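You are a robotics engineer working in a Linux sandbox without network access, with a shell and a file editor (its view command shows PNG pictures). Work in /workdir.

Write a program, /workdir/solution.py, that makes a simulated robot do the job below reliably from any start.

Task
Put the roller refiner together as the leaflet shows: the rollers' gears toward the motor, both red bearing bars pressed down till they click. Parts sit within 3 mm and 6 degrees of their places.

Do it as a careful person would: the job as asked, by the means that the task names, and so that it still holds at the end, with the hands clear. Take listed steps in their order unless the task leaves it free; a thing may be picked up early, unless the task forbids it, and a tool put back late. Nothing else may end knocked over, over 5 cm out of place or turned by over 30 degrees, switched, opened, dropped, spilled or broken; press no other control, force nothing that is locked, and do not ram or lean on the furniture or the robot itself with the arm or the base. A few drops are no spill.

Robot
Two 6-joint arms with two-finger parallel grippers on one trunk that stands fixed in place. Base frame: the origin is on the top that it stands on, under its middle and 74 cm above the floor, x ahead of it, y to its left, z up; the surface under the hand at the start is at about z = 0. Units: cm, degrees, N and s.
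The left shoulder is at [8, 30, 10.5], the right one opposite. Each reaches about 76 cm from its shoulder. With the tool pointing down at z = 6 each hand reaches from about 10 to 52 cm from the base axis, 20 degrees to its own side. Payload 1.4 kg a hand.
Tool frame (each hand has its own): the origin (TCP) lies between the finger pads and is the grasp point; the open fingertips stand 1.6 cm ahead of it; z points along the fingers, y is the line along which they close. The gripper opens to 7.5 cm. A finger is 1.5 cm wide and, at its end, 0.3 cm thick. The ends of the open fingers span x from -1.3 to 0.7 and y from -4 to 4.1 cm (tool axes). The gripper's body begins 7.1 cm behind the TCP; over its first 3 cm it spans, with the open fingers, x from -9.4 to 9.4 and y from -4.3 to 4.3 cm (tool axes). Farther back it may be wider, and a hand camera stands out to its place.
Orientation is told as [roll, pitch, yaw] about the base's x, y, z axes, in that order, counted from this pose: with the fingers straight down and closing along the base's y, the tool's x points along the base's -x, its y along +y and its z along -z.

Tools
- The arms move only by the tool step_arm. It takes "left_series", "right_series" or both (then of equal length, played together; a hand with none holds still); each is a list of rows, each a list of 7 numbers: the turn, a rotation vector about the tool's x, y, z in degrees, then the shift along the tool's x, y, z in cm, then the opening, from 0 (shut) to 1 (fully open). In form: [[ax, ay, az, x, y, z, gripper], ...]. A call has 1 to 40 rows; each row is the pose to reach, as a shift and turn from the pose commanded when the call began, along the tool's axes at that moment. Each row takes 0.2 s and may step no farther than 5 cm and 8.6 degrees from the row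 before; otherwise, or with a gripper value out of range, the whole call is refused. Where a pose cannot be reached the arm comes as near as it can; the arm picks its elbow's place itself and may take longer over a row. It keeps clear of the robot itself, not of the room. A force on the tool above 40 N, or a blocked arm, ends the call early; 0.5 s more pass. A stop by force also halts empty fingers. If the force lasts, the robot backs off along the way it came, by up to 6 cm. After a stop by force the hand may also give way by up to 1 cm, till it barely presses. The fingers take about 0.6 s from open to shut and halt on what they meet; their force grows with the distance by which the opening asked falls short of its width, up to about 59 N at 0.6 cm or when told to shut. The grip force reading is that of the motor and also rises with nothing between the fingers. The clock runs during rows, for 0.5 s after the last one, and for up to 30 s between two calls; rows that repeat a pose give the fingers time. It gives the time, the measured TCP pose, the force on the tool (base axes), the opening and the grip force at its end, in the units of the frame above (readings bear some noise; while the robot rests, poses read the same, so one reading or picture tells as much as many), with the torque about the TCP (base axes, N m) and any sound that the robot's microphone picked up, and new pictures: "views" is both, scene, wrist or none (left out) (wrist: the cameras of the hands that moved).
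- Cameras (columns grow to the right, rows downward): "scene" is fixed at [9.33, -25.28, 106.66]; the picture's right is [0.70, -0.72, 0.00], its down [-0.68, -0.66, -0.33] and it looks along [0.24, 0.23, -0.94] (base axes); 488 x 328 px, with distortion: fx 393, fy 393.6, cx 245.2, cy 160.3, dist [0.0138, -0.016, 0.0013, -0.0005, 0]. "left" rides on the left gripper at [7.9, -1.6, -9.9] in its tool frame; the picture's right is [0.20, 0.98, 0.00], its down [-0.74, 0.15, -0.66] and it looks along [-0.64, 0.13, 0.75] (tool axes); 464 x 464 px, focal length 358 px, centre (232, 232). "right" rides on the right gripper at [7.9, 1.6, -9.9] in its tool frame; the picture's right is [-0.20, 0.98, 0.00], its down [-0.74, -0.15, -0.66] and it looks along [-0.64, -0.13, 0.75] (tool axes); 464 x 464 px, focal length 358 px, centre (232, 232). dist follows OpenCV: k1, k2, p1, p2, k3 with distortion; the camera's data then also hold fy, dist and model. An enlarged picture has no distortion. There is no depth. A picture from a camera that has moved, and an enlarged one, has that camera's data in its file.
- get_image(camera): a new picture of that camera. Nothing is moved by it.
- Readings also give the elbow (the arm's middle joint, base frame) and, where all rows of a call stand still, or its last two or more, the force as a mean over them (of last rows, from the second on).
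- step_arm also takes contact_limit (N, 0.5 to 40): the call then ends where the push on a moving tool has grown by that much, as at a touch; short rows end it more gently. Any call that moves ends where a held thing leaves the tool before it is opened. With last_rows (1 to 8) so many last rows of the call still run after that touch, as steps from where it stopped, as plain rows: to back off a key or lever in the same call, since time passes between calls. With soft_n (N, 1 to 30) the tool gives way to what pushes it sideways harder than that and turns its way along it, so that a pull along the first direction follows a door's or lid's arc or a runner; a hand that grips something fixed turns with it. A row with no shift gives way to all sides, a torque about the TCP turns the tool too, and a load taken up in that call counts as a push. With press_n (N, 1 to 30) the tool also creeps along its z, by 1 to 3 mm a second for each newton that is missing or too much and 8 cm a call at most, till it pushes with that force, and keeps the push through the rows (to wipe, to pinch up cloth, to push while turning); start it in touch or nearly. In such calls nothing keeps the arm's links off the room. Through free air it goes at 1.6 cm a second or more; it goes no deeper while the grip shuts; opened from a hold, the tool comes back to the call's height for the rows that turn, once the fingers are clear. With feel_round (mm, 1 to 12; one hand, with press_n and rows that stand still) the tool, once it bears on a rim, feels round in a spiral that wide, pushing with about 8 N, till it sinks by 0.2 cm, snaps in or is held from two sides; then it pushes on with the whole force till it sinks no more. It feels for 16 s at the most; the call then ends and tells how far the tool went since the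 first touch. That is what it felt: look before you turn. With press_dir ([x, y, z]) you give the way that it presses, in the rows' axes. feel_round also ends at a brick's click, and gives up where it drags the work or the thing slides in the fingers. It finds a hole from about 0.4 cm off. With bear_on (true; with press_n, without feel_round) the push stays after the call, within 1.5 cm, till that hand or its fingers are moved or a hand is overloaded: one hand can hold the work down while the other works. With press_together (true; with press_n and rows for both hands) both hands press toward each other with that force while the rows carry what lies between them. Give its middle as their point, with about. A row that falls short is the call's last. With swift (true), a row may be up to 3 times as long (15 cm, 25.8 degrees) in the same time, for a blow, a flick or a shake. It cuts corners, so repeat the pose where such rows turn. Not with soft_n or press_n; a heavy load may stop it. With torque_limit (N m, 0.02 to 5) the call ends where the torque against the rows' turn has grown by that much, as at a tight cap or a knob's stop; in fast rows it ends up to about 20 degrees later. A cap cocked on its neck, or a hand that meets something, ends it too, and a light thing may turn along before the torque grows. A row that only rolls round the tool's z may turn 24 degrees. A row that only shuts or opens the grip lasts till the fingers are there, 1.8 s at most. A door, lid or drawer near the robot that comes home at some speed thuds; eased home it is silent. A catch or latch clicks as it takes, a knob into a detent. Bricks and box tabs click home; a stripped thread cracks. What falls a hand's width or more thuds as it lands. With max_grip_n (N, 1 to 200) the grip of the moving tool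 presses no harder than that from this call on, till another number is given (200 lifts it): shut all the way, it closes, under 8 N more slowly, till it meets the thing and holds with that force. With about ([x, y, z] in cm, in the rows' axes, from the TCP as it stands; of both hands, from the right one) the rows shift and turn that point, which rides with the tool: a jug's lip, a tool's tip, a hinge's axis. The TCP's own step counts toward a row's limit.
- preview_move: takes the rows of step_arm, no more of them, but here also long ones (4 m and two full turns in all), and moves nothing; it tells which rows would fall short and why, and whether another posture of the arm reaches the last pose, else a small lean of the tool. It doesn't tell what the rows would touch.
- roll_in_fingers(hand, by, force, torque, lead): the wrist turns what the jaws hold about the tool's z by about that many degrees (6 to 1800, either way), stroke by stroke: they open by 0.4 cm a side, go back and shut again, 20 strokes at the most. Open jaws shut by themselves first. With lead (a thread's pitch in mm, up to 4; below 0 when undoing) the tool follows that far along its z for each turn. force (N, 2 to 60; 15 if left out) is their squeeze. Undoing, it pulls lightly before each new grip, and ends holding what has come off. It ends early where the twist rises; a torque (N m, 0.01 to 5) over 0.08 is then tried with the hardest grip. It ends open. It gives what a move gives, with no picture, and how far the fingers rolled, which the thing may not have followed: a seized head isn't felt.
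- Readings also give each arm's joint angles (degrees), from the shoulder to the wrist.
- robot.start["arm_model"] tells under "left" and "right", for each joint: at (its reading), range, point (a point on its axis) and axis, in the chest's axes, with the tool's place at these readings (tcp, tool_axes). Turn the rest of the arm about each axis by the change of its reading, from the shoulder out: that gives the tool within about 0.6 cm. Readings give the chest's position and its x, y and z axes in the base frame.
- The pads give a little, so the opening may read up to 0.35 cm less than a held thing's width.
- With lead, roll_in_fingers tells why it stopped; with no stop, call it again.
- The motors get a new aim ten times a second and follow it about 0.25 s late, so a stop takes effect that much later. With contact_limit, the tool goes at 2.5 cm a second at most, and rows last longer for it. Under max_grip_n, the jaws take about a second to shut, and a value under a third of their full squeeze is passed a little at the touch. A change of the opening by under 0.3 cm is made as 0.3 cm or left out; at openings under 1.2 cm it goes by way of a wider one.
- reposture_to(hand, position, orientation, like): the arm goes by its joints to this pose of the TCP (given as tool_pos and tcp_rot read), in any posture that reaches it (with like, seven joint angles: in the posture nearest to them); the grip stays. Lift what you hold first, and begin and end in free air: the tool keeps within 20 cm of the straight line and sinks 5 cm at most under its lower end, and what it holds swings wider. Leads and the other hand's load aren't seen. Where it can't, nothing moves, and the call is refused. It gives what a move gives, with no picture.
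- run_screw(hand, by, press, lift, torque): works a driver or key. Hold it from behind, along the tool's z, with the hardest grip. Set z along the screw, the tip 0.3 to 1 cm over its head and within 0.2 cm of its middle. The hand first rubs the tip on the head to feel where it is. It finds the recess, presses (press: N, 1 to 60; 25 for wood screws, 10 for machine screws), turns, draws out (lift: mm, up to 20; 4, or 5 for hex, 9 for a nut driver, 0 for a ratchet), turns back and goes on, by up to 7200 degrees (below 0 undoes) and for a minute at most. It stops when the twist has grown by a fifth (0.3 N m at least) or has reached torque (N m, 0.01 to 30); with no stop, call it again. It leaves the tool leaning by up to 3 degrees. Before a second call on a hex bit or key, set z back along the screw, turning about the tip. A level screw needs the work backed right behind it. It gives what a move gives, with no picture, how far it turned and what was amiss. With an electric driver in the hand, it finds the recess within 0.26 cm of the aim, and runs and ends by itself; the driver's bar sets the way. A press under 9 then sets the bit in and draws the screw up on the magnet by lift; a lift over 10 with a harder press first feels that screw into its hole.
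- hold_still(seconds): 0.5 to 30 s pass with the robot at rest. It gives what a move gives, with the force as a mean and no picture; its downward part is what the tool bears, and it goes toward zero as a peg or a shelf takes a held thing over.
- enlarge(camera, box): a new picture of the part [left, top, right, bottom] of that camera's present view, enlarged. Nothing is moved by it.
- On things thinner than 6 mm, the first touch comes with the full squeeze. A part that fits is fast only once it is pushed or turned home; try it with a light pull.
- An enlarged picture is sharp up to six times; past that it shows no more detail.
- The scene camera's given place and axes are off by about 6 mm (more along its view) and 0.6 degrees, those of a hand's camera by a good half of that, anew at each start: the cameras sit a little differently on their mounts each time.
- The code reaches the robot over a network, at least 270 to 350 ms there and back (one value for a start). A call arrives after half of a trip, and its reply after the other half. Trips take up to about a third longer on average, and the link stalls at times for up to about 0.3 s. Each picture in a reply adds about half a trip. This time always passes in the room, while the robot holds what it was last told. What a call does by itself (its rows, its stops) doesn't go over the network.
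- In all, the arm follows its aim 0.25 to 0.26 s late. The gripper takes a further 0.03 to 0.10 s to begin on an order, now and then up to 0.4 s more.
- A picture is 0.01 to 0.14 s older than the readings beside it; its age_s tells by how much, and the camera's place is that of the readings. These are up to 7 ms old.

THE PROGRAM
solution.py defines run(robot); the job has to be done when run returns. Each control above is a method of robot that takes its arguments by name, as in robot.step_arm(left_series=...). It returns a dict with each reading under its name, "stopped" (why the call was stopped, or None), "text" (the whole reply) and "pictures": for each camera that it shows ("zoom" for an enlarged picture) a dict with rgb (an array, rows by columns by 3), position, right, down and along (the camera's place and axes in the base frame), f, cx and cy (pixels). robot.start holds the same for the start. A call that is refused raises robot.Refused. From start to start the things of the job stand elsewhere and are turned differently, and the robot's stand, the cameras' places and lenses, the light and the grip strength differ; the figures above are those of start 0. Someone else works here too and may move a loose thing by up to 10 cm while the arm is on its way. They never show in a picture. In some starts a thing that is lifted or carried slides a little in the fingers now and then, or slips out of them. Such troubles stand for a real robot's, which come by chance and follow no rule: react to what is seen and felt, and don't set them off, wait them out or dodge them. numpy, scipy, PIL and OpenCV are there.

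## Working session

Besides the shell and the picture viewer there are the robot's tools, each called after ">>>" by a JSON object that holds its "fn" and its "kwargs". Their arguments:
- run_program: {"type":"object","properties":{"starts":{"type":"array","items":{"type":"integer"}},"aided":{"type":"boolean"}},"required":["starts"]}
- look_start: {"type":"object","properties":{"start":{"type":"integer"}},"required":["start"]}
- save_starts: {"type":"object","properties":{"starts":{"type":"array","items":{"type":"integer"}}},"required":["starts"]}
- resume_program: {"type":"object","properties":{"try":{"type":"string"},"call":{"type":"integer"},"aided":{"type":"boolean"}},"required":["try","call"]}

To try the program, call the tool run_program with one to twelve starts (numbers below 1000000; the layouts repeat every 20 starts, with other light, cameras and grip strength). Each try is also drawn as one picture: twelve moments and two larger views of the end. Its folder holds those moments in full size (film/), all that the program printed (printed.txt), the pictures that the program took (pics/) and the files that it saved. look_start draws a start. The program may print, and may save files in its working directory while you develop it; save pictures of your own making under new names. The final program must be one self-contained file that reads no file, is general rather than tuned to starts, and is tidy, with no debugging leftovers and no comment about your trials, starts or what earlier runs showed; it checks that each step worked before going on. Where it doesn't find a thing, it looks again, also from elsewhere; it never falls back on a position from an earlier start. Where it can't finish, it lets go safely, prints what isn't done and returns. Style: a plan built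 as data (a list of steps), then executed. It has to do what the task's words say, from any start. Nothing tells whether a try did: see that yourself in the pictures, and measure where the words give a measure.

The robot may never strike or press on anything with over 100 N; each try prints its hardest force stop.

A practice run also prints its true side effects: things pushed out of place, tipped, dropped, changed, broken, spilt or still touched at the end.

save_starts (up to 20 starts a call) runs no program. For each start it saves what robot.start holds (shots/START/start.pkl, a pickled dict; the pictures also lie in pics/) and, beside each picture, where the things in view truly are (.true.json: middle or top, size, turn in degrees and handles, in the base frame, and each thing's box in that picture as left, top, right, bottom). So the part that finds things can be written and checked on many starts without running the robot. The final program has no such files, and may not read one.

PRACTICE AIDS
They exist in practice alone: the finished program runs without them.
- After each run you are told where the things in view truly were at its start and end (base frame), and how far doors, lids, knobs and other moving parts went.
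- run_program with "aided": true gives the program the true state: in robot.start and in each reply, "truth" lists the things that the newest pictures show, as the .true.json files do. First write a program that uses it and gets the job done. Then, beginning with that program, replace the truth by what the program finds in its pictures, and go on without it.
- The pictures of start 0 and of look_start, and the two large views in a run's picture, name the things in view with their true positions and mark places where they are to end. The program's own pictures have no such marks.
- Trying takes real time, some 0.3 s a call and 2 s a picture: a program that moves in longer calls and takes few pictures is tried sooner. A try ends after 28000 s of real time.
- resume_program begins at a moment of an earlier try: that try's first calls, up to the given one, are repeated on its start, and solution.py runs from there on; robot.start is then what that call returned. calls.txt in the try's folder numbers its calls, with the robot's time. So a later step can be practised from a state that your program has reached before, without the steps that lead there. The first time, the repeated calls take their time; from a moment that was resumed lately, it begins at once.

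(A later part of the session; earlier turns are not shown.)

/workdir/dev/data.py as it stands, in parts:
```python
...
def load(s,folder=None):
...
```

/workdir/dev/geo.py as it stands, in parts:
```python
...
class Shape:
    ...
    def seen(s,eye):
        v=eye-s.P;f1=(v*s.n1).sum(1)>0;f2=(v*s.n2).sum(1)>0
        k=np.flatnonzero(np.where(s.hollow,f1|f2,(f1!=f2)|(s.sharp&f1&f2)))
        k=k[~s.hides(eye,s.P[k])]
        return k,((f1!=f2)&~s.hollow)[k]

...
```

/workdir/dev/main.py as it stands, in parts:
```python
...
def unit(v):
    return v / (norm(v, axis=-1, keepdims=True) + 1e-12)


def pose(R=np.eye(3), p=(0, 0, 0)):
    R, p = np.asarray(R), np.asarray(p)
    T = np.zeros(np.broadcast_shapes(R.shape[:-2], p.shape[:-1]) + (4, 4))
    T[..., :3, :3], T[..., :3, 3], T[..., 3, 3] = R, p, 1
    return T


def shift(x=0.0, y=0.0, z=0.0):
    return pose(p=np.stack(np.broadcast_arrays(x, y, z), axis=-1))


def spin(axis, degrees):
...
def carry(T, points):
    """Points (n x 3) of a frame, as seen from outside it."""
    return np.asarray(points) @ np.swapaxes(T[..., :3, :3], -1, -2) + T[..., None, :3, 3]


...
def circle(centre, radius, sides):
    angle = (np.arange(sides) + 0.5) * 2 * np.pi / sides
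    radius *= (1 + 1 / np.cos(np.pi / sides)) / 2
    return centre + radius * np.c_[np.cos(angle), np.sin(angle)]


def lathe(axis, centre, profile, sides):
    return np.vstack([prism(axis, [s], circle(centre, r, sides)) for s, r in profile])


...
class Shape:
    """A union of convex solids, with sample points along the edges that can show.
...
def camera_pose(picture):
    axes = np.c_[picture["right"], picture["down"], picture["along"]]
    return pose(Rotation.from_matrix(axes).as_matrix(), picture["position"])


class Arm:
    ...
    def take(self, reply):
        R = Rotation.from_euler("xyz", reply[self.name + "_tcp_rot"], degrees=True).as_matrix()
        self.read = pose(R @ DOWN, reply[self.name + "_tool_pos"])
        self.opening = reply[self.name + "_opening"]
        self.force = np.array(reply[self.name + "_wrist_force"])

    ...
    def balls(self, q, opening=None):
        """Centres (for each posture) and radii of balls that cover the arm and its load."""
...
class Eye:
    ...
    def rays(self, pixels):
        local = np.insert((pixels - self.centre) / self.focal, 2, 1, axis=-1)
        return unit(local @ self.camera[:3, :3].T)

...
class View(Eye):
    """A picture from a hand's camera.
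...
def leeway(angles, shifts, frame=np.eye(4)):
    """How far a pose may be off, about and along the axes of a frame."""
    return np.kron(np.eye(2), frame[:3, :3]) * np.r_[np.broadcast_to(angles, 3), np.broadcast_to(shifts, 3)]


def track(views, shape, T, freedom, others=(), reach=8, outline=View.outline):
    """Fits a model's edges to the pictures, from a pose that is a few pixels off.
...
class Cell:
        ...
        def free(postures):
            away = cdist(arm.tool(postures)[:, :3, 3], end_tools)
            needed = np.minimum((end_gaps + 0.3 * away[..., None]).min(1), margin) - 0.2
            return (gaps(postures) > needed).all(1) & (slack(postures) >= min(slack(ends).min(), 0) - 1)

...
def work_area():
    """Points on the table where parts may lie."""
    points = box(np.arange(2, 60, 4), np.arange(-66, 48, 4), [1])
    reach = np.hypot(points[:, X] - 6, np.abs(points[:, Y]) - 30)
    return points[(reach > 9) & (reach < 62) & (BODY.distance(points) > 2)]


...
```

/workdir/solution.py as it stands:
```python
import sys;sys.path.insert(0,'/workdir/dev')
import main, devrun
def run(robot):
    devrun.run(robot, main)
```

```bash
cd /workdir && cp dev/solution_final1.py solution.py; ./tr 031_start395 "" 150 | awk '/set a bar on the front/{f=1} f' | grep -v "sight REF\|recognise" | head -75 | sed 's/  */ /g'
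```

```text
[393] ## Step: set a bar on the front wall
[393] plan_pick 12.5 right g63 open 2.5 part [4.72 -13.87 0.76] 1.9s
[394] ## setback: the right arm was stopped: out of reach
[398] plan_pick 15.5 right g63 open 2.5 part [4.72 -13.87 0.76] 2.2s
[399] ## setback: the right arm was stopped: out of reach
[403] ## setback: it found no way there; nothing moved
[407] ## setback: it found no way there; nothing moved
[411] ## setback: it found no way there; nothing moved
[415] plan_pick 17.3 right g60 open 3.5 part [4.72 -13.87 0.76] 2.2s
[416] travel right to [3.65 -13.81 7.96] qerr [0.45 -0.12 -0.32 -0.15 0.27 0.42] 0.1s
[417] fit#186 part BAR s 0.60/0.54 w 13.9 moved [-0.24 0.63 0.09] [2.9 0.1 -0.8]
[419] r settle2 5.14 to [1.03 -11.89 4.08] err [0.02 -0.09 -0.17] 0.53deg F [0. 1. 0.] sag [-0.03 -0.4 -0.04 -0.07 -0.05 0.11]
[420] fit#187 part BAR s 0.53/0.46 w 19.2 moved [-0.06 0.04 0.04] [-1. 0.7 0.1]
[422] r settle2 0.29 to [1. -11.8 4.14] err [0.01 0.04 0.05] 0.24deg F [-0. 1. -1.] sag [0.09 -0.42 0.04 -0.13 0.08 0.38]
[423] r approach1 2.63 to [-0.29 -10.97 2.04] err [0.76 -0.48 1.28] 0.27deg F [1. -1. 2.]
[423] ## setback: the right arm was stopped: out of reach
[427] r approach1 6.18 to [3.61 -13.67 8.15] err [-0.01 -0.29 -0.18] 0.31deg F [1. 0. -3.]
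[428] plan_pick 15.7 right g380 open 2.5 part [4.42 -13.2 0.88] 9.0s
[429] travel right to [-1.36 -10.45 9.72] qerr [0.17 -0.71 0.28 0.02 -0.55 0.45] 0.4s
[430] fit#188 part BAR s 0.63/0.56 w 13.5 moved [-0.08 -0.16 -0.04] [1.4 -0.4 -0.]
[432] r settle2 5.04 to [-1.15 -10.81 4.81] err [0.07 -0.08 -0.05] 0.40deg F [-2. 0. 0.] sag [0.13 -0.14 -0.03 -0.15 0.14 0.14]
[433] fit#189 part BAR s 0.56/0.52 w 18.6 moved [-0.03 0. -0.01] [-0.5 0.7 0.1]
[435] r settle2 0.15 to [-1.14 -10.78 4.85] err [-0.04 0.04 0.03] 0.20deg F [-0. -1. -0.] sag [0.08 -0.07 -0. -0.08 0.1 0.14]
[436] r approach1 2.64 to [-0.98 -10.8 2.26] err [-0.15 0.02 0.05] 0.34deg F [-0. -1. 1.]
[437] set_jaws right 0.00 -> 1.00 0.0s
[438] fit#190 refit BAR s 0.50/0.41 w 12.8 moved [-0.09 0.03 0.01] [0.3 0.4 -0.]
[438] at [-20.76 -11.61 -0.07] yaw 148.4 up [2. -57.2] true [-20.5 -12.3 -0.2] yaw 58 tilt 92 inhand [5.82 -0.88 1.77]
[439] r approach1 7.38 to [-1.07 -10.81 9.64] err [-0.01 -0.11 0.06] 0.16deg F [0. 2. -1.]
[440] fit#191 refit BAR s 0.55/0.48 w 14.4 moved [0. -0. 0.] [0.2 0.3 -0.]
[440] at [-20.76 -11.74 7.39] yaw 148.4 up [2.3 -57.2] true [-20.6 -12.2 7.2] yaw 58 tilt 92 inhand [5.82 -0.88 1.76]
[441] ## setback: the right arm was stopped: stopped in row 11 (right hand): the held thing left the tool; the commanded pose is now the measured one
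[445] set_jaws right 1.50 -> 1.50 0.0s
[447] travel right to [7.15 -16.85 19.41] qerr [-0.05 0.28 -0.25 -0.33 -0.36 0.37] 0.0s
[449] travel right to [5.31 -10.39 18.82] qerr [-0.12 0.07 -0.44 0.3 -0.29 0.37] 0.0s
[451] travel right to [25.68 -42.96 26.02] qerr [0.03 0.06 0.1 0.34 0.11 -0.59] 0.1s
[452] travel left to [8.85 -9.39 21.96] qerr [0.15 -0.28 -0.05 0.21 -0.71 0.29] 0.0s
[455] travel left to [-13.97 -11.31 23.6] qerr [-0.2 -0.58 0.51 -0.06 0.53 -0.38] 1.8s
[456] spot bar False 5.8s
[457] ## setback: the left arm was stopped: out of reach
[462] ## setback: the left arm was stopped: out of reach
[466] ## setback: the left arm finds no free way
[470] ## setback: the left arm finds no free way
[475] ## setback: the left arm was stopped: out of reach
[479] ## setback: the left arm finds no free way
[483] ## setback: the left arm finds no free way
[487] ## setback: the left arm finds no free way
[492] ## setback: the left arm was stopped: out of reach
[496] ## setback: the left arm finds no free way
[500] ## setback: the left arm finds no free way
[505] ## setback: the left arm was stopped: out of reach
[509] ## setback: the left arm finds no free way
[513] ## setback: the left arm finds no free way
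[517] ## setback: the left arm finds no free way
[521] ## setback: the left arm finds no free way
[526] ## setback: the left arm was stopped: out of reach
[530] set_down 0.0s
[530] ## setback: the left arm finds no free way
[534] ## setback: the left arm finds no free way
[538] ## setback: the left arm finds no free way
[542] ## setback: the left arm finds no free way
[547] ## setback: the left arm was stopped: out of reach
[552] ## setback: the left arm was stopped: out of reach
[557] ## setback: the left arm was stopped: out of reach
[562] ## setback: the left arm was stopped: out of reach
[567] ## setback: the left arm was stopped: out of reach
[572] ## setback: the left arm was stopped: out of reach
[577] ## setback: the left arm was stopped: out of reach
[581] ## setback: the left arm finds no free way
[586] ## setback: the left arm was stopped: out of reach
[591] ## setback: the left arm was stopped: out of reach
[596] ## setback: the left arm was stopped: out of reach
[600] ## setback: the left arm finds no free way
[605] ## setback: the left arm was stopped: out of reach
[610] ## setback: the left arm was stopped: out of reach
[615] ## setback: the left arm was stopped: out of reach
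```

```bash
cd /workdir && cat > tmp/t74.py <<'E'
import sys,pickle,numpy as np,main as m
np.set_printoptions(precision=1,suppress=True,linewidth=200)
L=pickle.load(open(f'runs/{sys.argv[1]}/log.pkl','rb'))['log']
for i in map(int,sys.argv[2:]):
    n,k,r=L[i]
    if isinstance(r,tuple):print(i,n,k.get('hand'),'REFUSED',r);continue
    side=k.get('hand') or ('left' if 'left_series' in k else 'right')
    lines=[l for l in r['text'].splitlines() if any(w in l for w in('reach','stop','short','way','clear'))]
    print(i,n,side,len(k.get(side+'_series',[])),np.array(r[side+'_tool_pos']),np.array(r[side+'_joint angles']),'elbow',np.array(r[side+'_elbow']),' | '.join(lines)[:330])
E
./py tmp/t74.py 031_start395 394 395 396 397 398 399 400 401 402 403 406 407 411 415 423 441 455 457 458 459 462 475
```

```text
394 step_arm right 38 [-11.2 -11.5  23.6] [127.5  -6.    0.   84.2  84.2  78.6 -13. ] elbow [  6.5 -30.6  36.8] right hand out of reach, approached as far as the arm can: row 29 (row 29: the arm would meet the robot's body; short by 2.1 cm and 6.0 degrees)
395 step_arm left 2 [26.1 43.7 27.3] [-34.6 -24.2   0.   94.4  69.8  89.4  -0.3] elbow [-1.3 25.  34.6] 
396 reposture_to left 0 [26.  43.7 27.3] [-34.6 -24.2   0.   94.5  69.8  89.4  -0.3] elbow [-1.3 25.  34.6] 
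397 step_arm right 2 [-11.2 -11.5  23.5] [127.5  -6.    0.   84.2  84.2  78.6 -13. ] elbow [  6.5 -30.6  36.8] 
398 reposture_to right 0 [-11.1 -11.4  23.6] [127.4  -6.    0.   84.2  84.1  78.5 -13. ] elbow [  6.5 -30.6  36.8] 
399 step_arm right 8 [-11.1 -11.4  23.6] [127.4  -6.    0.   84.2  84.1  78.5 -13. ] elbow [  6.5 -30.6  36.8] right hand out of reach, approached as far as the arm can: row 1 (row 1: the arm would meet the robot's body; short by 0.7 cm and 1.0 degrees)
400 step_arm left 2 [26.  43.7 27.3] [-34.6 -24.2   0.   94.4  69.8  89.4  -0.3] elbow [-1.3 25.  34.6] 
401 reposture_to left 0 [26.  43.7 27.3] [-34.6 -24.2   0.   94.4  69.8  89.4  -0.3] elbow [-1.3 25.  34.6] 
402 step_arm right 2 [-11.1 -11.4  23.6] [127.4  -6.    0.   84.2  84.1  78.5 -13. ] elbow [  6.5 -30.6  36.8] 
403 reposture_to right REFUSED ('it found no way there; nothing moved',)
406 step_arm right 2 [-11.1 -11.4  23.6] [127.4  -6.    0.   84.2  84.1  78.5 -13. ] elbow [  6.5 -30.6  36.8] 
407 reposture_to right REFUSED ('it found no way there; nothing moved',)
411 reposture_to right REFUSED ('it found no way there; nothing moved',)
415 reposture_to right 0 [-11.1 -11.4  23.6] [127.4  -6.    0.   84.2  84.1  78.5 -13. ] elbow [  6.5 -30.6  36.8] 
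423 step_arm right 8 [ -1.8 -10.7   4.4] [ 97.5 -34.6   0.  151.6  33.6  61.9 -41.8] elbow [  7.7 -42.9  32.2] right hand out of reach, approached as far as the arm can: row 5 (row 5: the arm would meet the robot's body; short by 0.5 cm and 0.0 degrees)
441 step_arm right 40 [-10.8 -13.8  20.6] [133.7 -15.6   0.   99.4  75.1  82.5 -16.5] elbow [  9.5 -33.7  35.9] stopped in row 11 (right hand): the held thing left the tool; the commanded pose is now the measured one
455 step_arm left 36 [-16.3 -11.3  24. ] [ 138.9   34.7    0.    60.6   83.8  151.1 -113.8] elbow [-6.8 18.8 32.2] 
457 step_arm left 40 [-15.8  -8.6  34.4] [ 140.9   25.9    0.    49.9   85.2  147.4 -108. ] elbow [-4.5 21.5 34.2] left hand out of reach, approached as far as the arm can: row 6 (row 6: the arm would meet the robot's body; short by 1.1 cm and 2.0 degrees)
458 step_arm left 2 [-15.8  -8.6  34.4] [ 141.    25.9    0.    49.9   85.2  147.4 -108. ] elbow [-4.5 21.5 34.3] 
459 reposture_to left 0 [-15.8  -8.6  34.4] [ 140.9   25.9    0.    49.9   85.3  147.4 -108. ] elbow [-4.5 21.5 34.3] 
462 step_arm left 40 [-15.8  -8.6  34.7] [ 140.9   26.     0.    49.1   85.5  147.4 -108. ] elbow [-4.5 21.4 34.2] left hand out of reach, approached as far as the arm can: row 2 (row 2: the arm would meet the robot's body; short by 1.3 cm and 2.0 degrees)
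475 step_arm left 40 [-15.8  -8.6  34.7] [ 140.9   26.     0.    49.1   85.5  147.3 -107.8] elbow [-4.5 21.4 34.2] left hand out of reach, approached as far as the arm can: row 2 (row 2: the arm would meet the robot's body; short by 1.2 cm and 3.0 degrees)
```

View /workdir/runs/031_start395/film.png

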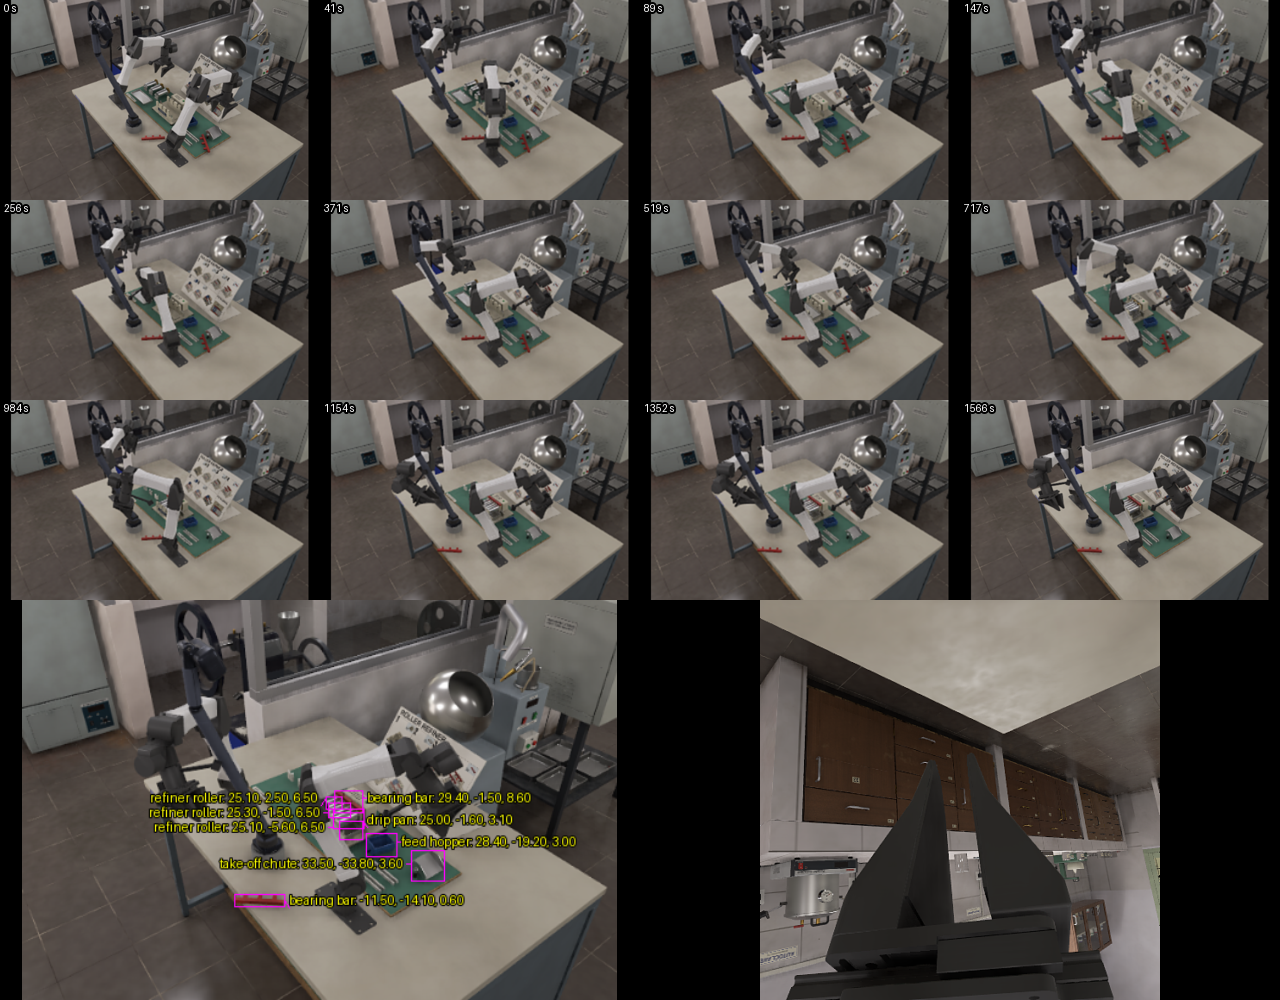

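```bash
cd /workdir && cat > tmp/t75.py <<'E'
import sys,pickle,glob,numpy as np,main as m,cv2
np.set_printoptions(precision=1,suppress=True,linewidth=200)
tiles=[];cands=[]
for f in sorted(glob.glob('runs/031_start*/log.pkl')):
    D=pickle.load(open(f,'rb'));L=D['log'];p=L[0][2]['pictures']['scene'];print(f[14:17],np.array(p['position']),np.array(L[0][2]['chest position']))
    if f[14:17] not in('395','315','325'):continue
    for i,(n,k,r) in enumerate(L):
        if n!='get_image':continue
        pic=r['pictures'][k['camera']];C=m.camera_pose(pic);z=np.arange(0,60,2.);P=np.c_[0*z,0*z,z];l=m.carry(m.inv(C),P);px=l[:,:2]/np.maximum(l[:,2:],.1)*358+232
        ok=(l[:,2]>5)&(px>20).all(1)&(px<(444,300)).all(1)
        if ok.any():cands.append((z[ok].max(),f[14:17],i,pic,C))
cands.sort(key=lambda c:-c[0]);seen=[]
for zmax,s,i,pic,C in cands:
    if any(m.norm(C[:3,3]-c)<10 for c in seen):continue
    seen.append(C[:3,3]);im=np.ascontiguousarray(pic['rgb'][:,:,::-1])
    for z in range(0,60,5):
        l=m.carry(m.inv(C),[(0,0,z)])[0]
        if l[2]>3:
            u=tuple(np.int32(l[:2]/l[2]*358+232));cv2.circle(im,u,3,(0,255,255),-1);cv2.putText(im,str(z),(u[0]+5,u[1]),0,.45,(0,255,255),1)
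    cv2.putText(im,f'{s} {i} {C[:3,3]}',(5,455),0,.5,(0,255,0),1);tiles.append(im)
    if len(tiles)==8:break
cv2.imwrite('tmp/m0.png',np.vstack([np.hstack(tiles[:4]),np.hstack(tiles[4:8])]))
E
./py tmp/t75.py
```

```text
315 [-19.3 105.3 129.7] [-0.   0.  10.5]
325 [-15.4 -88.5 105.7] [ 0.  -0.  10.5]
334 [-19.5  43.6  86.6] [ 0.   0.  10.5]
335 [-43.1  87.3 134.7] [-0.   0.  10.5]
338 [ 2.9 54.9 88.7] [ 0.  -0.  10.5]
355 [-7.7 83.8 96.5] [ 0.   0.  10.5]
358 [-21.9  65.8 116.5] [ 0.  -0.  10.5]
375 [13.8 61.5 73.8] [ 0.  -0.  10.5]
378 [ -7.5 -11.3 104.2] [ 0.   0.  10.5]
395 [ -59.5 -110.2  111. ] [-0.  -0.  10.5]
```

View /workdir/tmp/m0.png

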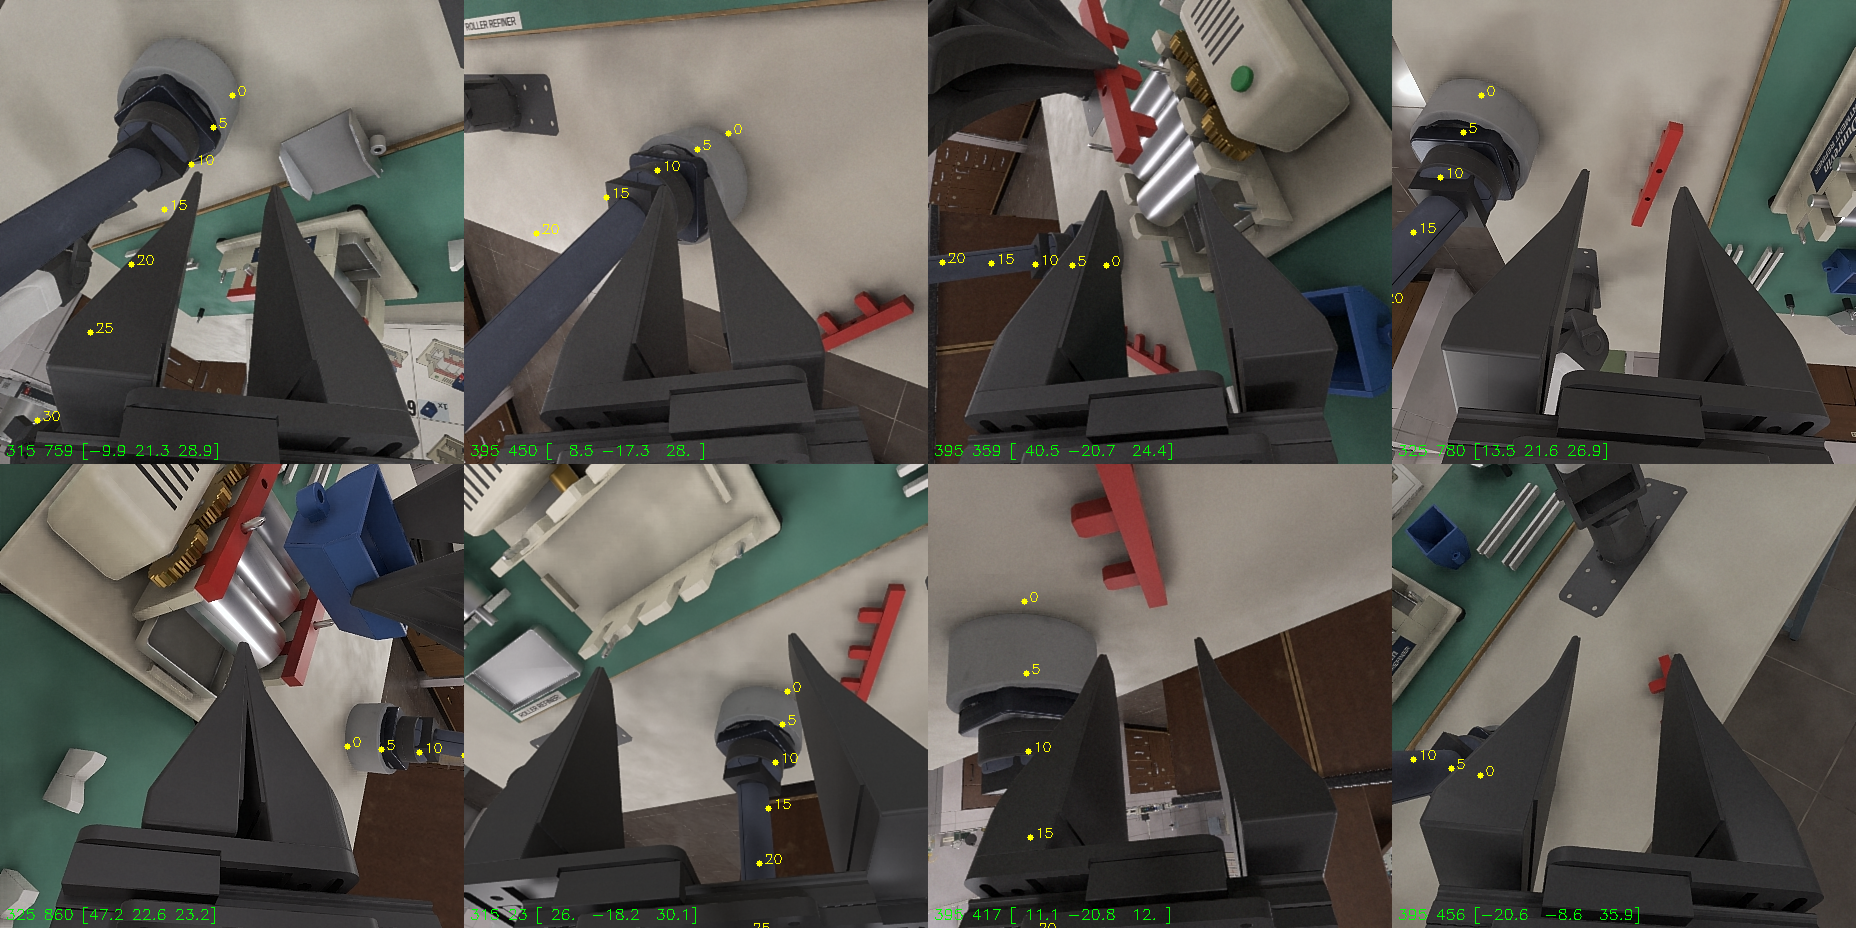

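```bash
cd /workdir && cat > tmp/t76.py <<'E'
import sys,pickle,numpy as np,main as m,cv2
np.set_printoptions(precision=2,suppress=True,linewidth=200)
class Rb:pass
V=[]
for s,ids in (('315',(759,23)),('395',(450,359,417)),('325',(780,860))):
    D=pickle.load(open(f'runs/031_start{s}/log.pkl','rb'));L=D['log'];rb=Rb();rb.start=L[0][2];arms={}
    for n,(o,b,mo) in zip(('left','right'),D['cell']['arms']):a=m.Arm(rb,n);a.offset,a.base_error,a.mount=o,b,mo;arms[n]=a
    print(s,'refiner',D['cell']['refiner'][:3,3])
    for i in ids:
        n,k,r=L[i];a=arms[k['camera']];a.take(L[i-1][2]);V.append(m.View(a,r['pictures'][k['camera']]))
masks=[]
for v in V:
    r,g,b=np.moveaxis(np.log(cv2.GaussianBlur(np.float32(v.rgb),(0,0),1)+6),2,0);masks.append(((b-r>0.17)&(b-r<0.6)&(g<4.7)&(g-r<0.2)&(v.free>0)).astype(np.uint8))
def sil(v,P):
    l=m.carry(m.inv(v.camera),P);l=l[l[:,2]>2];im=np.zeros((464,464),np.uint8)
    if len(l)>2:cv2.fillConvexPoly(im,cv2.convexHull(np.int32((l[:,:2]/l[:,2:]*358+231.5)*8)),1,8,3)
    return im*v.free
def pole(x):return m.carry(m.shift(x[0],x[1],13)@m.spin(1,-x[2]),m.lathe(2,(0,0),[(t,x[3]) for t in range(0,40,2)],16))
def cost(x):
    t=0
    for v,k in zip(V,masks):
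        s=sil(v,pole(x));t-=((s&k).sum()*2.-s.sum())/np.sqrt(k.sum()+1000)
    return t
from scipy.optimize import differential_evolution
r=differential_evolution(cost,[(-8,2),(-1.5,1.5),(0,40),(1,3)],maxiter=25,popsize=10,seed=0,polish=False);print(r.x,r.fun)
foot=m.Shape([(m.lathe(2,(0,0),[(0,4.5),(4,4.5)],32),'grey')])
tiles=[]
for v,k in zip(V,masks):
    im=np.ascontiguousarray(v.rgb[:,:,::-1])
    for P,c in((pole(r.x),(0,255,255)),(m.lathe(2,(0,0),[(0,4.5),(7,4.5)],24),(0,0,255))):cv2.drawContours(im,cv2.findContours(sil(v,P),0,1)[0],-1,c,1)
    tiles.append(im[:380])
pickle.dump([(v.rgb,v.camera,v.free) for v in V],open('tmp/polev.pkl','wb'))
cv2.imwrite('tmp/m0.png',np.vstack([np.hstack([tiles[k] for k in(0,2,5)]),np.hstack([tiles[k] for k in (1,4,6)])]))
E
./py tmp/t76.py
```

```text
315 refiner [25.28 -1.48  0.9 ]
395 refiner [25.34 -1.27  0.9 ]Traceback (most recent call last):
  File "/workdir/tmp/t76.py", line 10, in <module>
    n,k,r=L[i];a=arms[k['camera']];a.take(L[i-1][2]);V.append(m.View(a,r['pictures'][k['camera']]))
                                   ~~~~~~^^^^^^^^^^^
  File "/workdir/dev/main.py", line 454, in take
    R = Rotation.from_euler("xyz", reply[self.name + "_tcp_rot"], degrees=True).as_matrix()
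                                   ~~~~~^^^^^^^^^^^^^^^^^^^^^^^^
KeyError: 'right_tcp_rot'
```

View /workdir/tmp/m0.png

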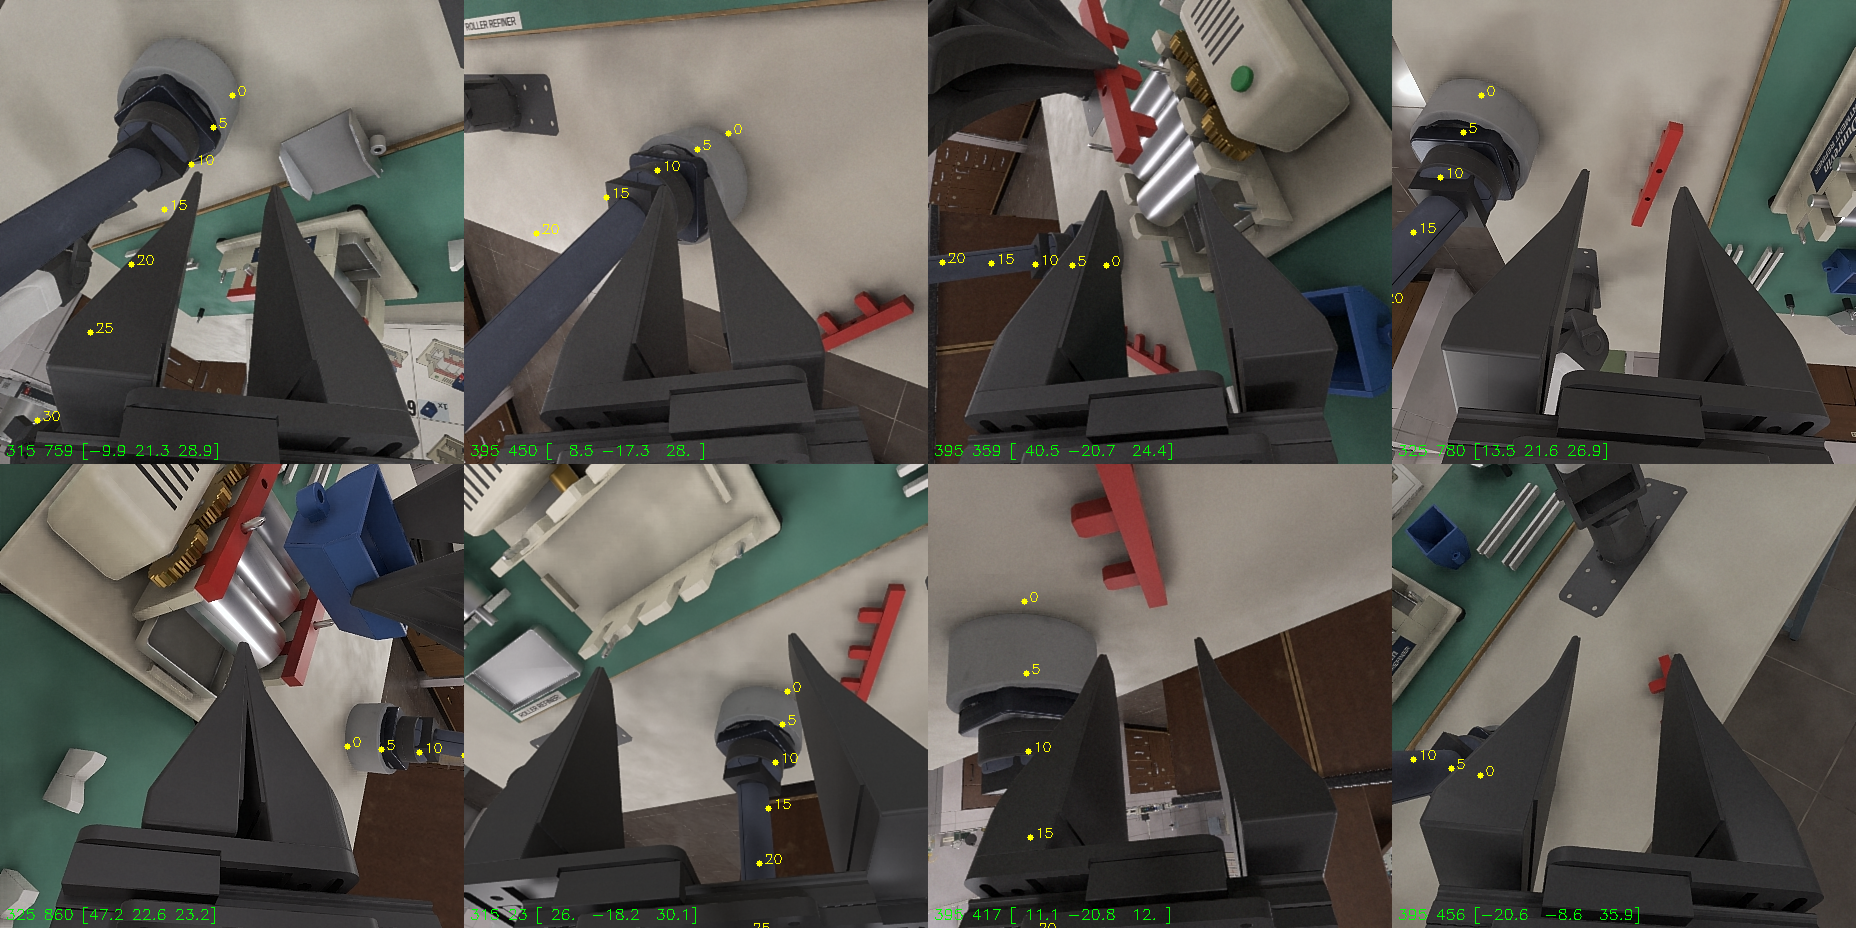

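```bash
cd /workdir
sed -i "s/a.take(L\[i-1\]\[2\])/a.take(next(x[2] for x in L[i::-1] if isinstance(x[2],dict) and 'left_tcp_rot' in x[2]))/; s/cv2.imwrite('tmp\/m0.png',\(.*\))$/cv2.imwrite('tmp\/m0.png',cv2.resize(\1,None,fx=.75,fy=.75,interpolation=cv2.INTER_AREA))/" tmp/t76.py && ./py tmp/t76.py
```

```text
315 refiner [25.28 -1.48  0.9 ]
395 refiner [25.34 -1.27  0.9 ]
325 refiner [35.41  3.51  0.9 ]
[-7.89  1.49 14.89  1.  ] 45.164360400310514
```

```bash
cd /workdir && python3 - <<'E'
s=open('tmp/t76.py').read()
a=s.index('def cost(x)');b=s.index('foot=m.Shape')
s=s[:a]+'''
PT={0:[(112,152),(0,218),(150,178),(0,283)],2:[(143,203),(0,352),(158,243),(16,402)],1:[(273,321),(277,421),(304,321),(313,416)]}
def res(x):
    T=m.shift(x[0],x[1],13)@m.spin(1,-x[2]);out=[]
    for k,p in PT.items():
        v=V[k];d=v.rays(np.array(p,float));n=m.unit(np.cross(d,T[:3,2]));out+=list(np.abs(n@(T[:3,3]-v.camera[:3,3]))-x[3])
    return out
r=m.least_squares(res,[-4,0,15,2]);print(r.x,r.fun)
best=[]
for rad in(4,4.5,5):
  for h in(3,4,5):
    foot=m.Shape([(m.lathe(2,(0,0),[(0,rad),(h,rad)],32),'grey')])
    for x0 in(-3,-1.5):
        f=m.track([V[k] for k in(0,1,4,5,6)],foot,m.shift(x0),m.leeway(0.01,(1,.5,.1)),[],16);best.append((f.score,rad,h,f.pose[:3,3]))
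best.sort(key=lambda b:-b[0]);print(*best[:3],sep='\\n');_,rad,h,p=best[0];FT=m.lathe(2,p[:2],[(0,rad),(h,rad)],32)
'''+s[b:]
s=s.replace("(m.lathe(2,(0,0),[(0,4.5),(7,4.5)],24),(0,0,255))","(FT,(0,0,255))")
open('tmp/t76.py','w').write(s)
E
./py tmp/t76.py
```

```text
315 refiner [25.28 -1.48  0.9 ]
395 refiner [25.34 -1.27  0.9 ]
325 refiner [35.41  3.51  0.9 ]
[-2.78  0.94 20.78  1.69] [-1.56 -1.27  1.28  1.44  1.49  1.27 -1.43 -1.31 -0.1   0.06  0.07  0.06]
(np.float64(0.11620068904267264), 4.5, 5, array([0.03, 0.28, 0.12]))
(np.float64(0.11248911062935614), 5, 5, array([-0.05, -0.27,  0.18]))
(np.float64(0.09038822124063815), 4, 5, array([-0.41,  0.47, -0.12]))
```

View /workdir/tmp/m0.png

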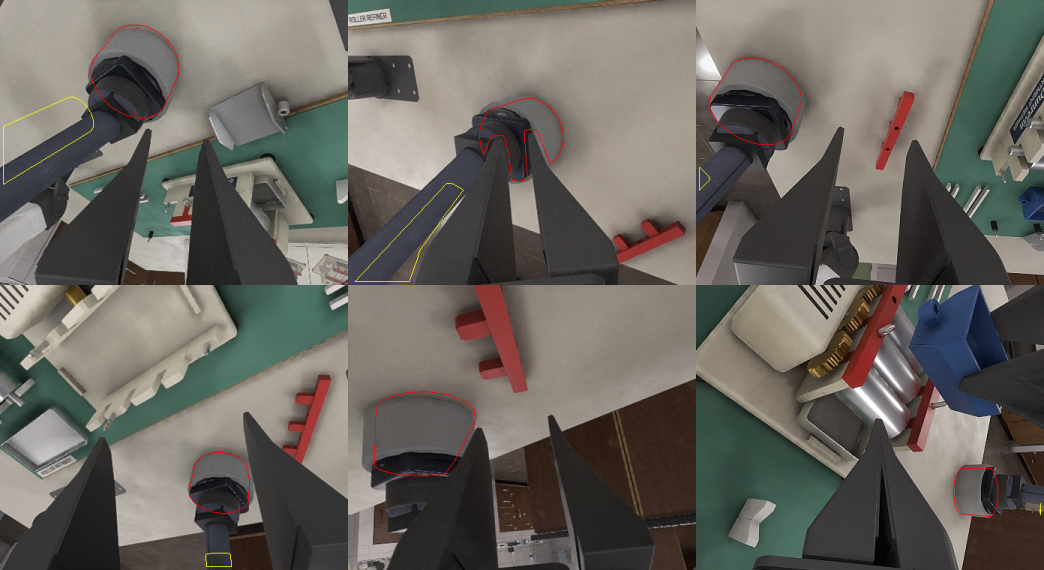

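```bash
cd /workdir && python3 - <<'E'
s=open('tmp/t76.py').read()
s=s.replace("out+=list(np.abs(n@(T[:3,3]-v.camera[:3,3]))-x[3])","e=n@(T[:3,3]-v.camera[:3,3]);sg=np.sign(e[0]-e[2]);out+=list(e-sg*x[3]*np.array([1,1,-1,-1]))")
s=s[:s.index('best=[]')]
open('tmp/t77.py','w').write(s)
E
./py tmp/t77.py | tail -1
cat > tmp/t78.py <<'E'
# all logged body stops and the closest free passes, against a pole model
import sys,pickle,glob,numpy as np,main as m,os
np.set_printoptions(precision=1,suppress=True,linewidth=200)
class Rb:pass
if not os.path.exists('tmp/stops.pkl'):
    S=[]
    for f in sorted(glob.glob('runs/02[678]_start*/log.pkl')+glob.glob('runs/031_start*/log.pkl')):
        L=pickle.load(open(f,'rb'))['log']
        for i,(n,k,r) in enumerate(L):
            if n=='step_arm' and isinstance(r,dict):
                side='left' if 'left_series' in k else 'right';t=[l for l in r['text'].splitlines() if 'out of reach' in l]
                S.append((f[5:17],i,side,{a:r[a] for a in r if a.startswith(side)},t[0][t[0].index('('):][:70] if t else ''))
    pickle.dump((S,{k:v for k,v in L[0][2].items()}),open('tmp/stops.pkl','wb'))
S,start=pickle.load(open('tmp/stops.pkl','rb'));rb=Rb();rb.start=start;A={n:m.Arm(rb,n) for n in('left','right')}
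x0,lean=float(sys.argv[1]),float(sys.argv[2]);B=m.inv(m.shift(x0,0,13)@m.spin(1,-lean));free=[];last=None
for run,i,side,r,t in S:
    a=A[side];a.take(r);C,R=a.balls(a.q);l=m.carry(B,C);pole=np.hypot(np.hypot(l[:,0],l[:,1]),np.minimum(l[:,2],0))-R
    foot=np.hypot(np.maximum(np.hypot(C[:,0],C[:,1]),0),np.maximum(C[:,2]-11,0))-R;base=np.hypot(np.hypot(C[:,0]-6,C[:,1]-30*a.side),np.maximum(C[:,2]-10.5,0))[8:]-R[8:]
    if not np.isfinite(pole).all():continue
    row=(pole.min(),foot.min(),base.min(),run,i,pole.argmin(),C[pole.argmin()],base.argmin()+8)
    if t:
        if last is None or m.norm(a.read[:3,3]-last)>1.5:print(f'{run} {i} pole {row[0]:.1f} ball {row[5]} {row[6]} foot {row[1]:.1f} base {row[2]:.1f} b{row[7]}',t[8:50])
        last=a.read[:3,3]
    else:free.append(row)
for k in range(3):print('free',[f'{r[k]:.1f}' for r in sorted(free,key=lambda r:r[k])[:200:20]])
E
./py tmp/t78.py -1.5 15
```

```text
[-0.85  0.36 19.05  1.45] [-0.23 -0.2  -0.16 -0.37 -0.7  -0.21 -0.85 -0.69  0.27  0.27  0.57  0.68]
026_start165 346 pole 3.8 ball 16 [ 3.9 -2.8 13.5] foot 3.1 base 15.5 b20 the arm would meet the robot's body; short
026_start175 364 pole 5.2 ball 33 [-1.8 -7.2 14.2] foot 6.1 base 8.5 b20 the arm would meet the robot's body; short
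028_start215 375 pole 9.7 ball 5 [ 7.5  1.5 34. ] foot 10.6 base 33.2 b19 the arm would meet the robot's body; short
031_start315 731 pole 26.0 ball 0 [  6.8 -29.6  17.4] foot 26.1 base 19.5 b12 joint 6 at its end (1 is at the shoulder);
031_start395 394 pole 2.1 ball 9 [-12.2  -6.2  42.4] foot 17.9 base 22.3 b20  the arm would meet the robot's body; shor
031_start395 423 pole 5.0 ball 33 [-2. -7. 14.] foot 5.9 base 8.6 b20 the arm would meet the robot's body; short
031_start395 457 pole 4.0 ball 19 [-16.   -3.3  46.9] foot 22.5 base 40.7 b33 the arm would meet the robot's body; short
031_start395 552 pole 3.6 ball 19 [-14.9  -3.5  45.1] foot 22.8 base 39.8 b33 the arm would meet the robot's body; short
031_start395 610 pole 3.4 ball 19 [-12.8  -1.9  34.6] foot 18.5 base 34.4 b33 the arm would meet the robot's body; short
031_start395 625 pole 4.0 ball 19 [-14.7  -1.5  39.2] foot 23.3 base 38.5 b33 the arm would meet the robot's body; short
free ['1.9', '3.6', '3.8', '4.3', '4.9', '5.1', '5.5', '5.9', '6.7', '6.9']
free ['3.1', '5.5', '5.9', '6.1', '6.2', '6.4', '6.6', '6.8', '7.1', '7.6']
free ['7.9', '8.2', '8.4', '8.6', '9.1', '9.6', '9.7', '10.1', '10.5', '10.9']
```

```bash
cd /workdir && ./py tmp/t78.py -1 19 | cut -c1-100 | grep -v "joint 6"; ./py tmp/t74.py 028_start215 374 375 376 377 378| cut -c1-260; ./tr 028_start215 "" 130 | grep "^\[37[0-5]\]" | sed 's/  */ /g'
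```

```text
026_start165 346 pole 3.4 ball 16 [ 3.9 -2.8 13.5] foot 3.1 base 15.5 b20 the arm would meet the rob
026_start175 364 pole 5.2 ball 33 [-1.8 -7.2 14.2] foot 6.1 base 8.5 b20 the arm would meet the robo
028_start215 375 pole 10.4 ball 5 [ 7.5  1.5 34. ] foot 10.6 base 33.2 b19 the arm would meet the ro
031_start395 394 pole 1.6 ball 9 [-12.2  -6.2  42.4] foot 17.9 base 22.3 b20  the arm would meet the
031_start395 423 pole 5.0 ball 33 [-2. -7. 14.] foot 5.9 base 8.6 b20 the arm would meet the robot's
031_start395 457 pole 2.3 ball 19 [-16.   -3.3  46.9] foot 22.5 base 40.7 b33 the arm would meet the
031_start395 552 pole 2.2 ball 19 [-14.9  -3.5  45.1] foot 22.8 base 39.8 b33 the arm would meet the
031_start395 610 pole 2.3 ball 19 [-12.8  -1.9  34.6] foot 18.5 base 34.4 b33 the arm would meet the
031_start395 625 pole 2.5 ball 19 [-14.7  -1.5  39.2] foot 23.3 base 38.5 b33 the arm would meet the
free ['1.3', '2.2', '2.3', '3.4', '4.4', '4.9', '5.3', '5.6', '6.4', '6.7']
free ['3.1', '5.5', '5.9', '6.1', '6.2', '6.4', '6.6', '6.8', '7.1', '7.6']
free ['7.9', '8.2', '8.4', '8.6', '9.1', '9.6', '9.7', '10.1', '10.5', '10.9']
374 step_arm left 10 [  7.2 -15.9   5.2] [ 86.9  31.7   0.   80.7  46.8  77.7 -32.5] elbow [ 6.9 14.1 33. ] 
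375 step_arm left 8 [  7.2 -16.1   4.7] [ 87.1  32.1   0.   81.3  45.7  77.9 -32.4] elbow [ 6.8 14.  32.9] left hand out of reach, approached as far as the arm can: row 3 (row 3: the arm would meet the robot's body; short by 0.3 cm and 0.0 degrees)
376 step_arm left 2 [  7.2 -16.1   4.7] [ 87.1  32.1   0.   81.3  45.7  77.9 -32.4] elbow [ 6.8 14.  32.9] 
377 step_arm left 9 [  8.8 -13.7   9.2] [ 84.8  25.5   0.   81.1  52.3  77.7 -33.3] elbow [ 7.2 16.7 34.3] 
378 reposture_to left 0 [  8.7 -13.8   9.3] [ 84.9  25.5   0.   81.1  52.2  77.7 -33.2] elbow [ 7.2 16.7 34.3] 
[374] l settle6 0.15 to [8.97 -14.39 4.48] err [-0.08 0.05 -0.01] 0.27deg F [-1. 1. -1.] sag [-0.07 0.01 0.07 -0.06 0.08 0.05]
[375] l approach1 2.59 to [8.49 -15.17 2.04] err [0.33 0.66 1.91] 0.14deg F [0. 0. 1.]
[375] ## setback: the left arm was stopped: out of reach
```

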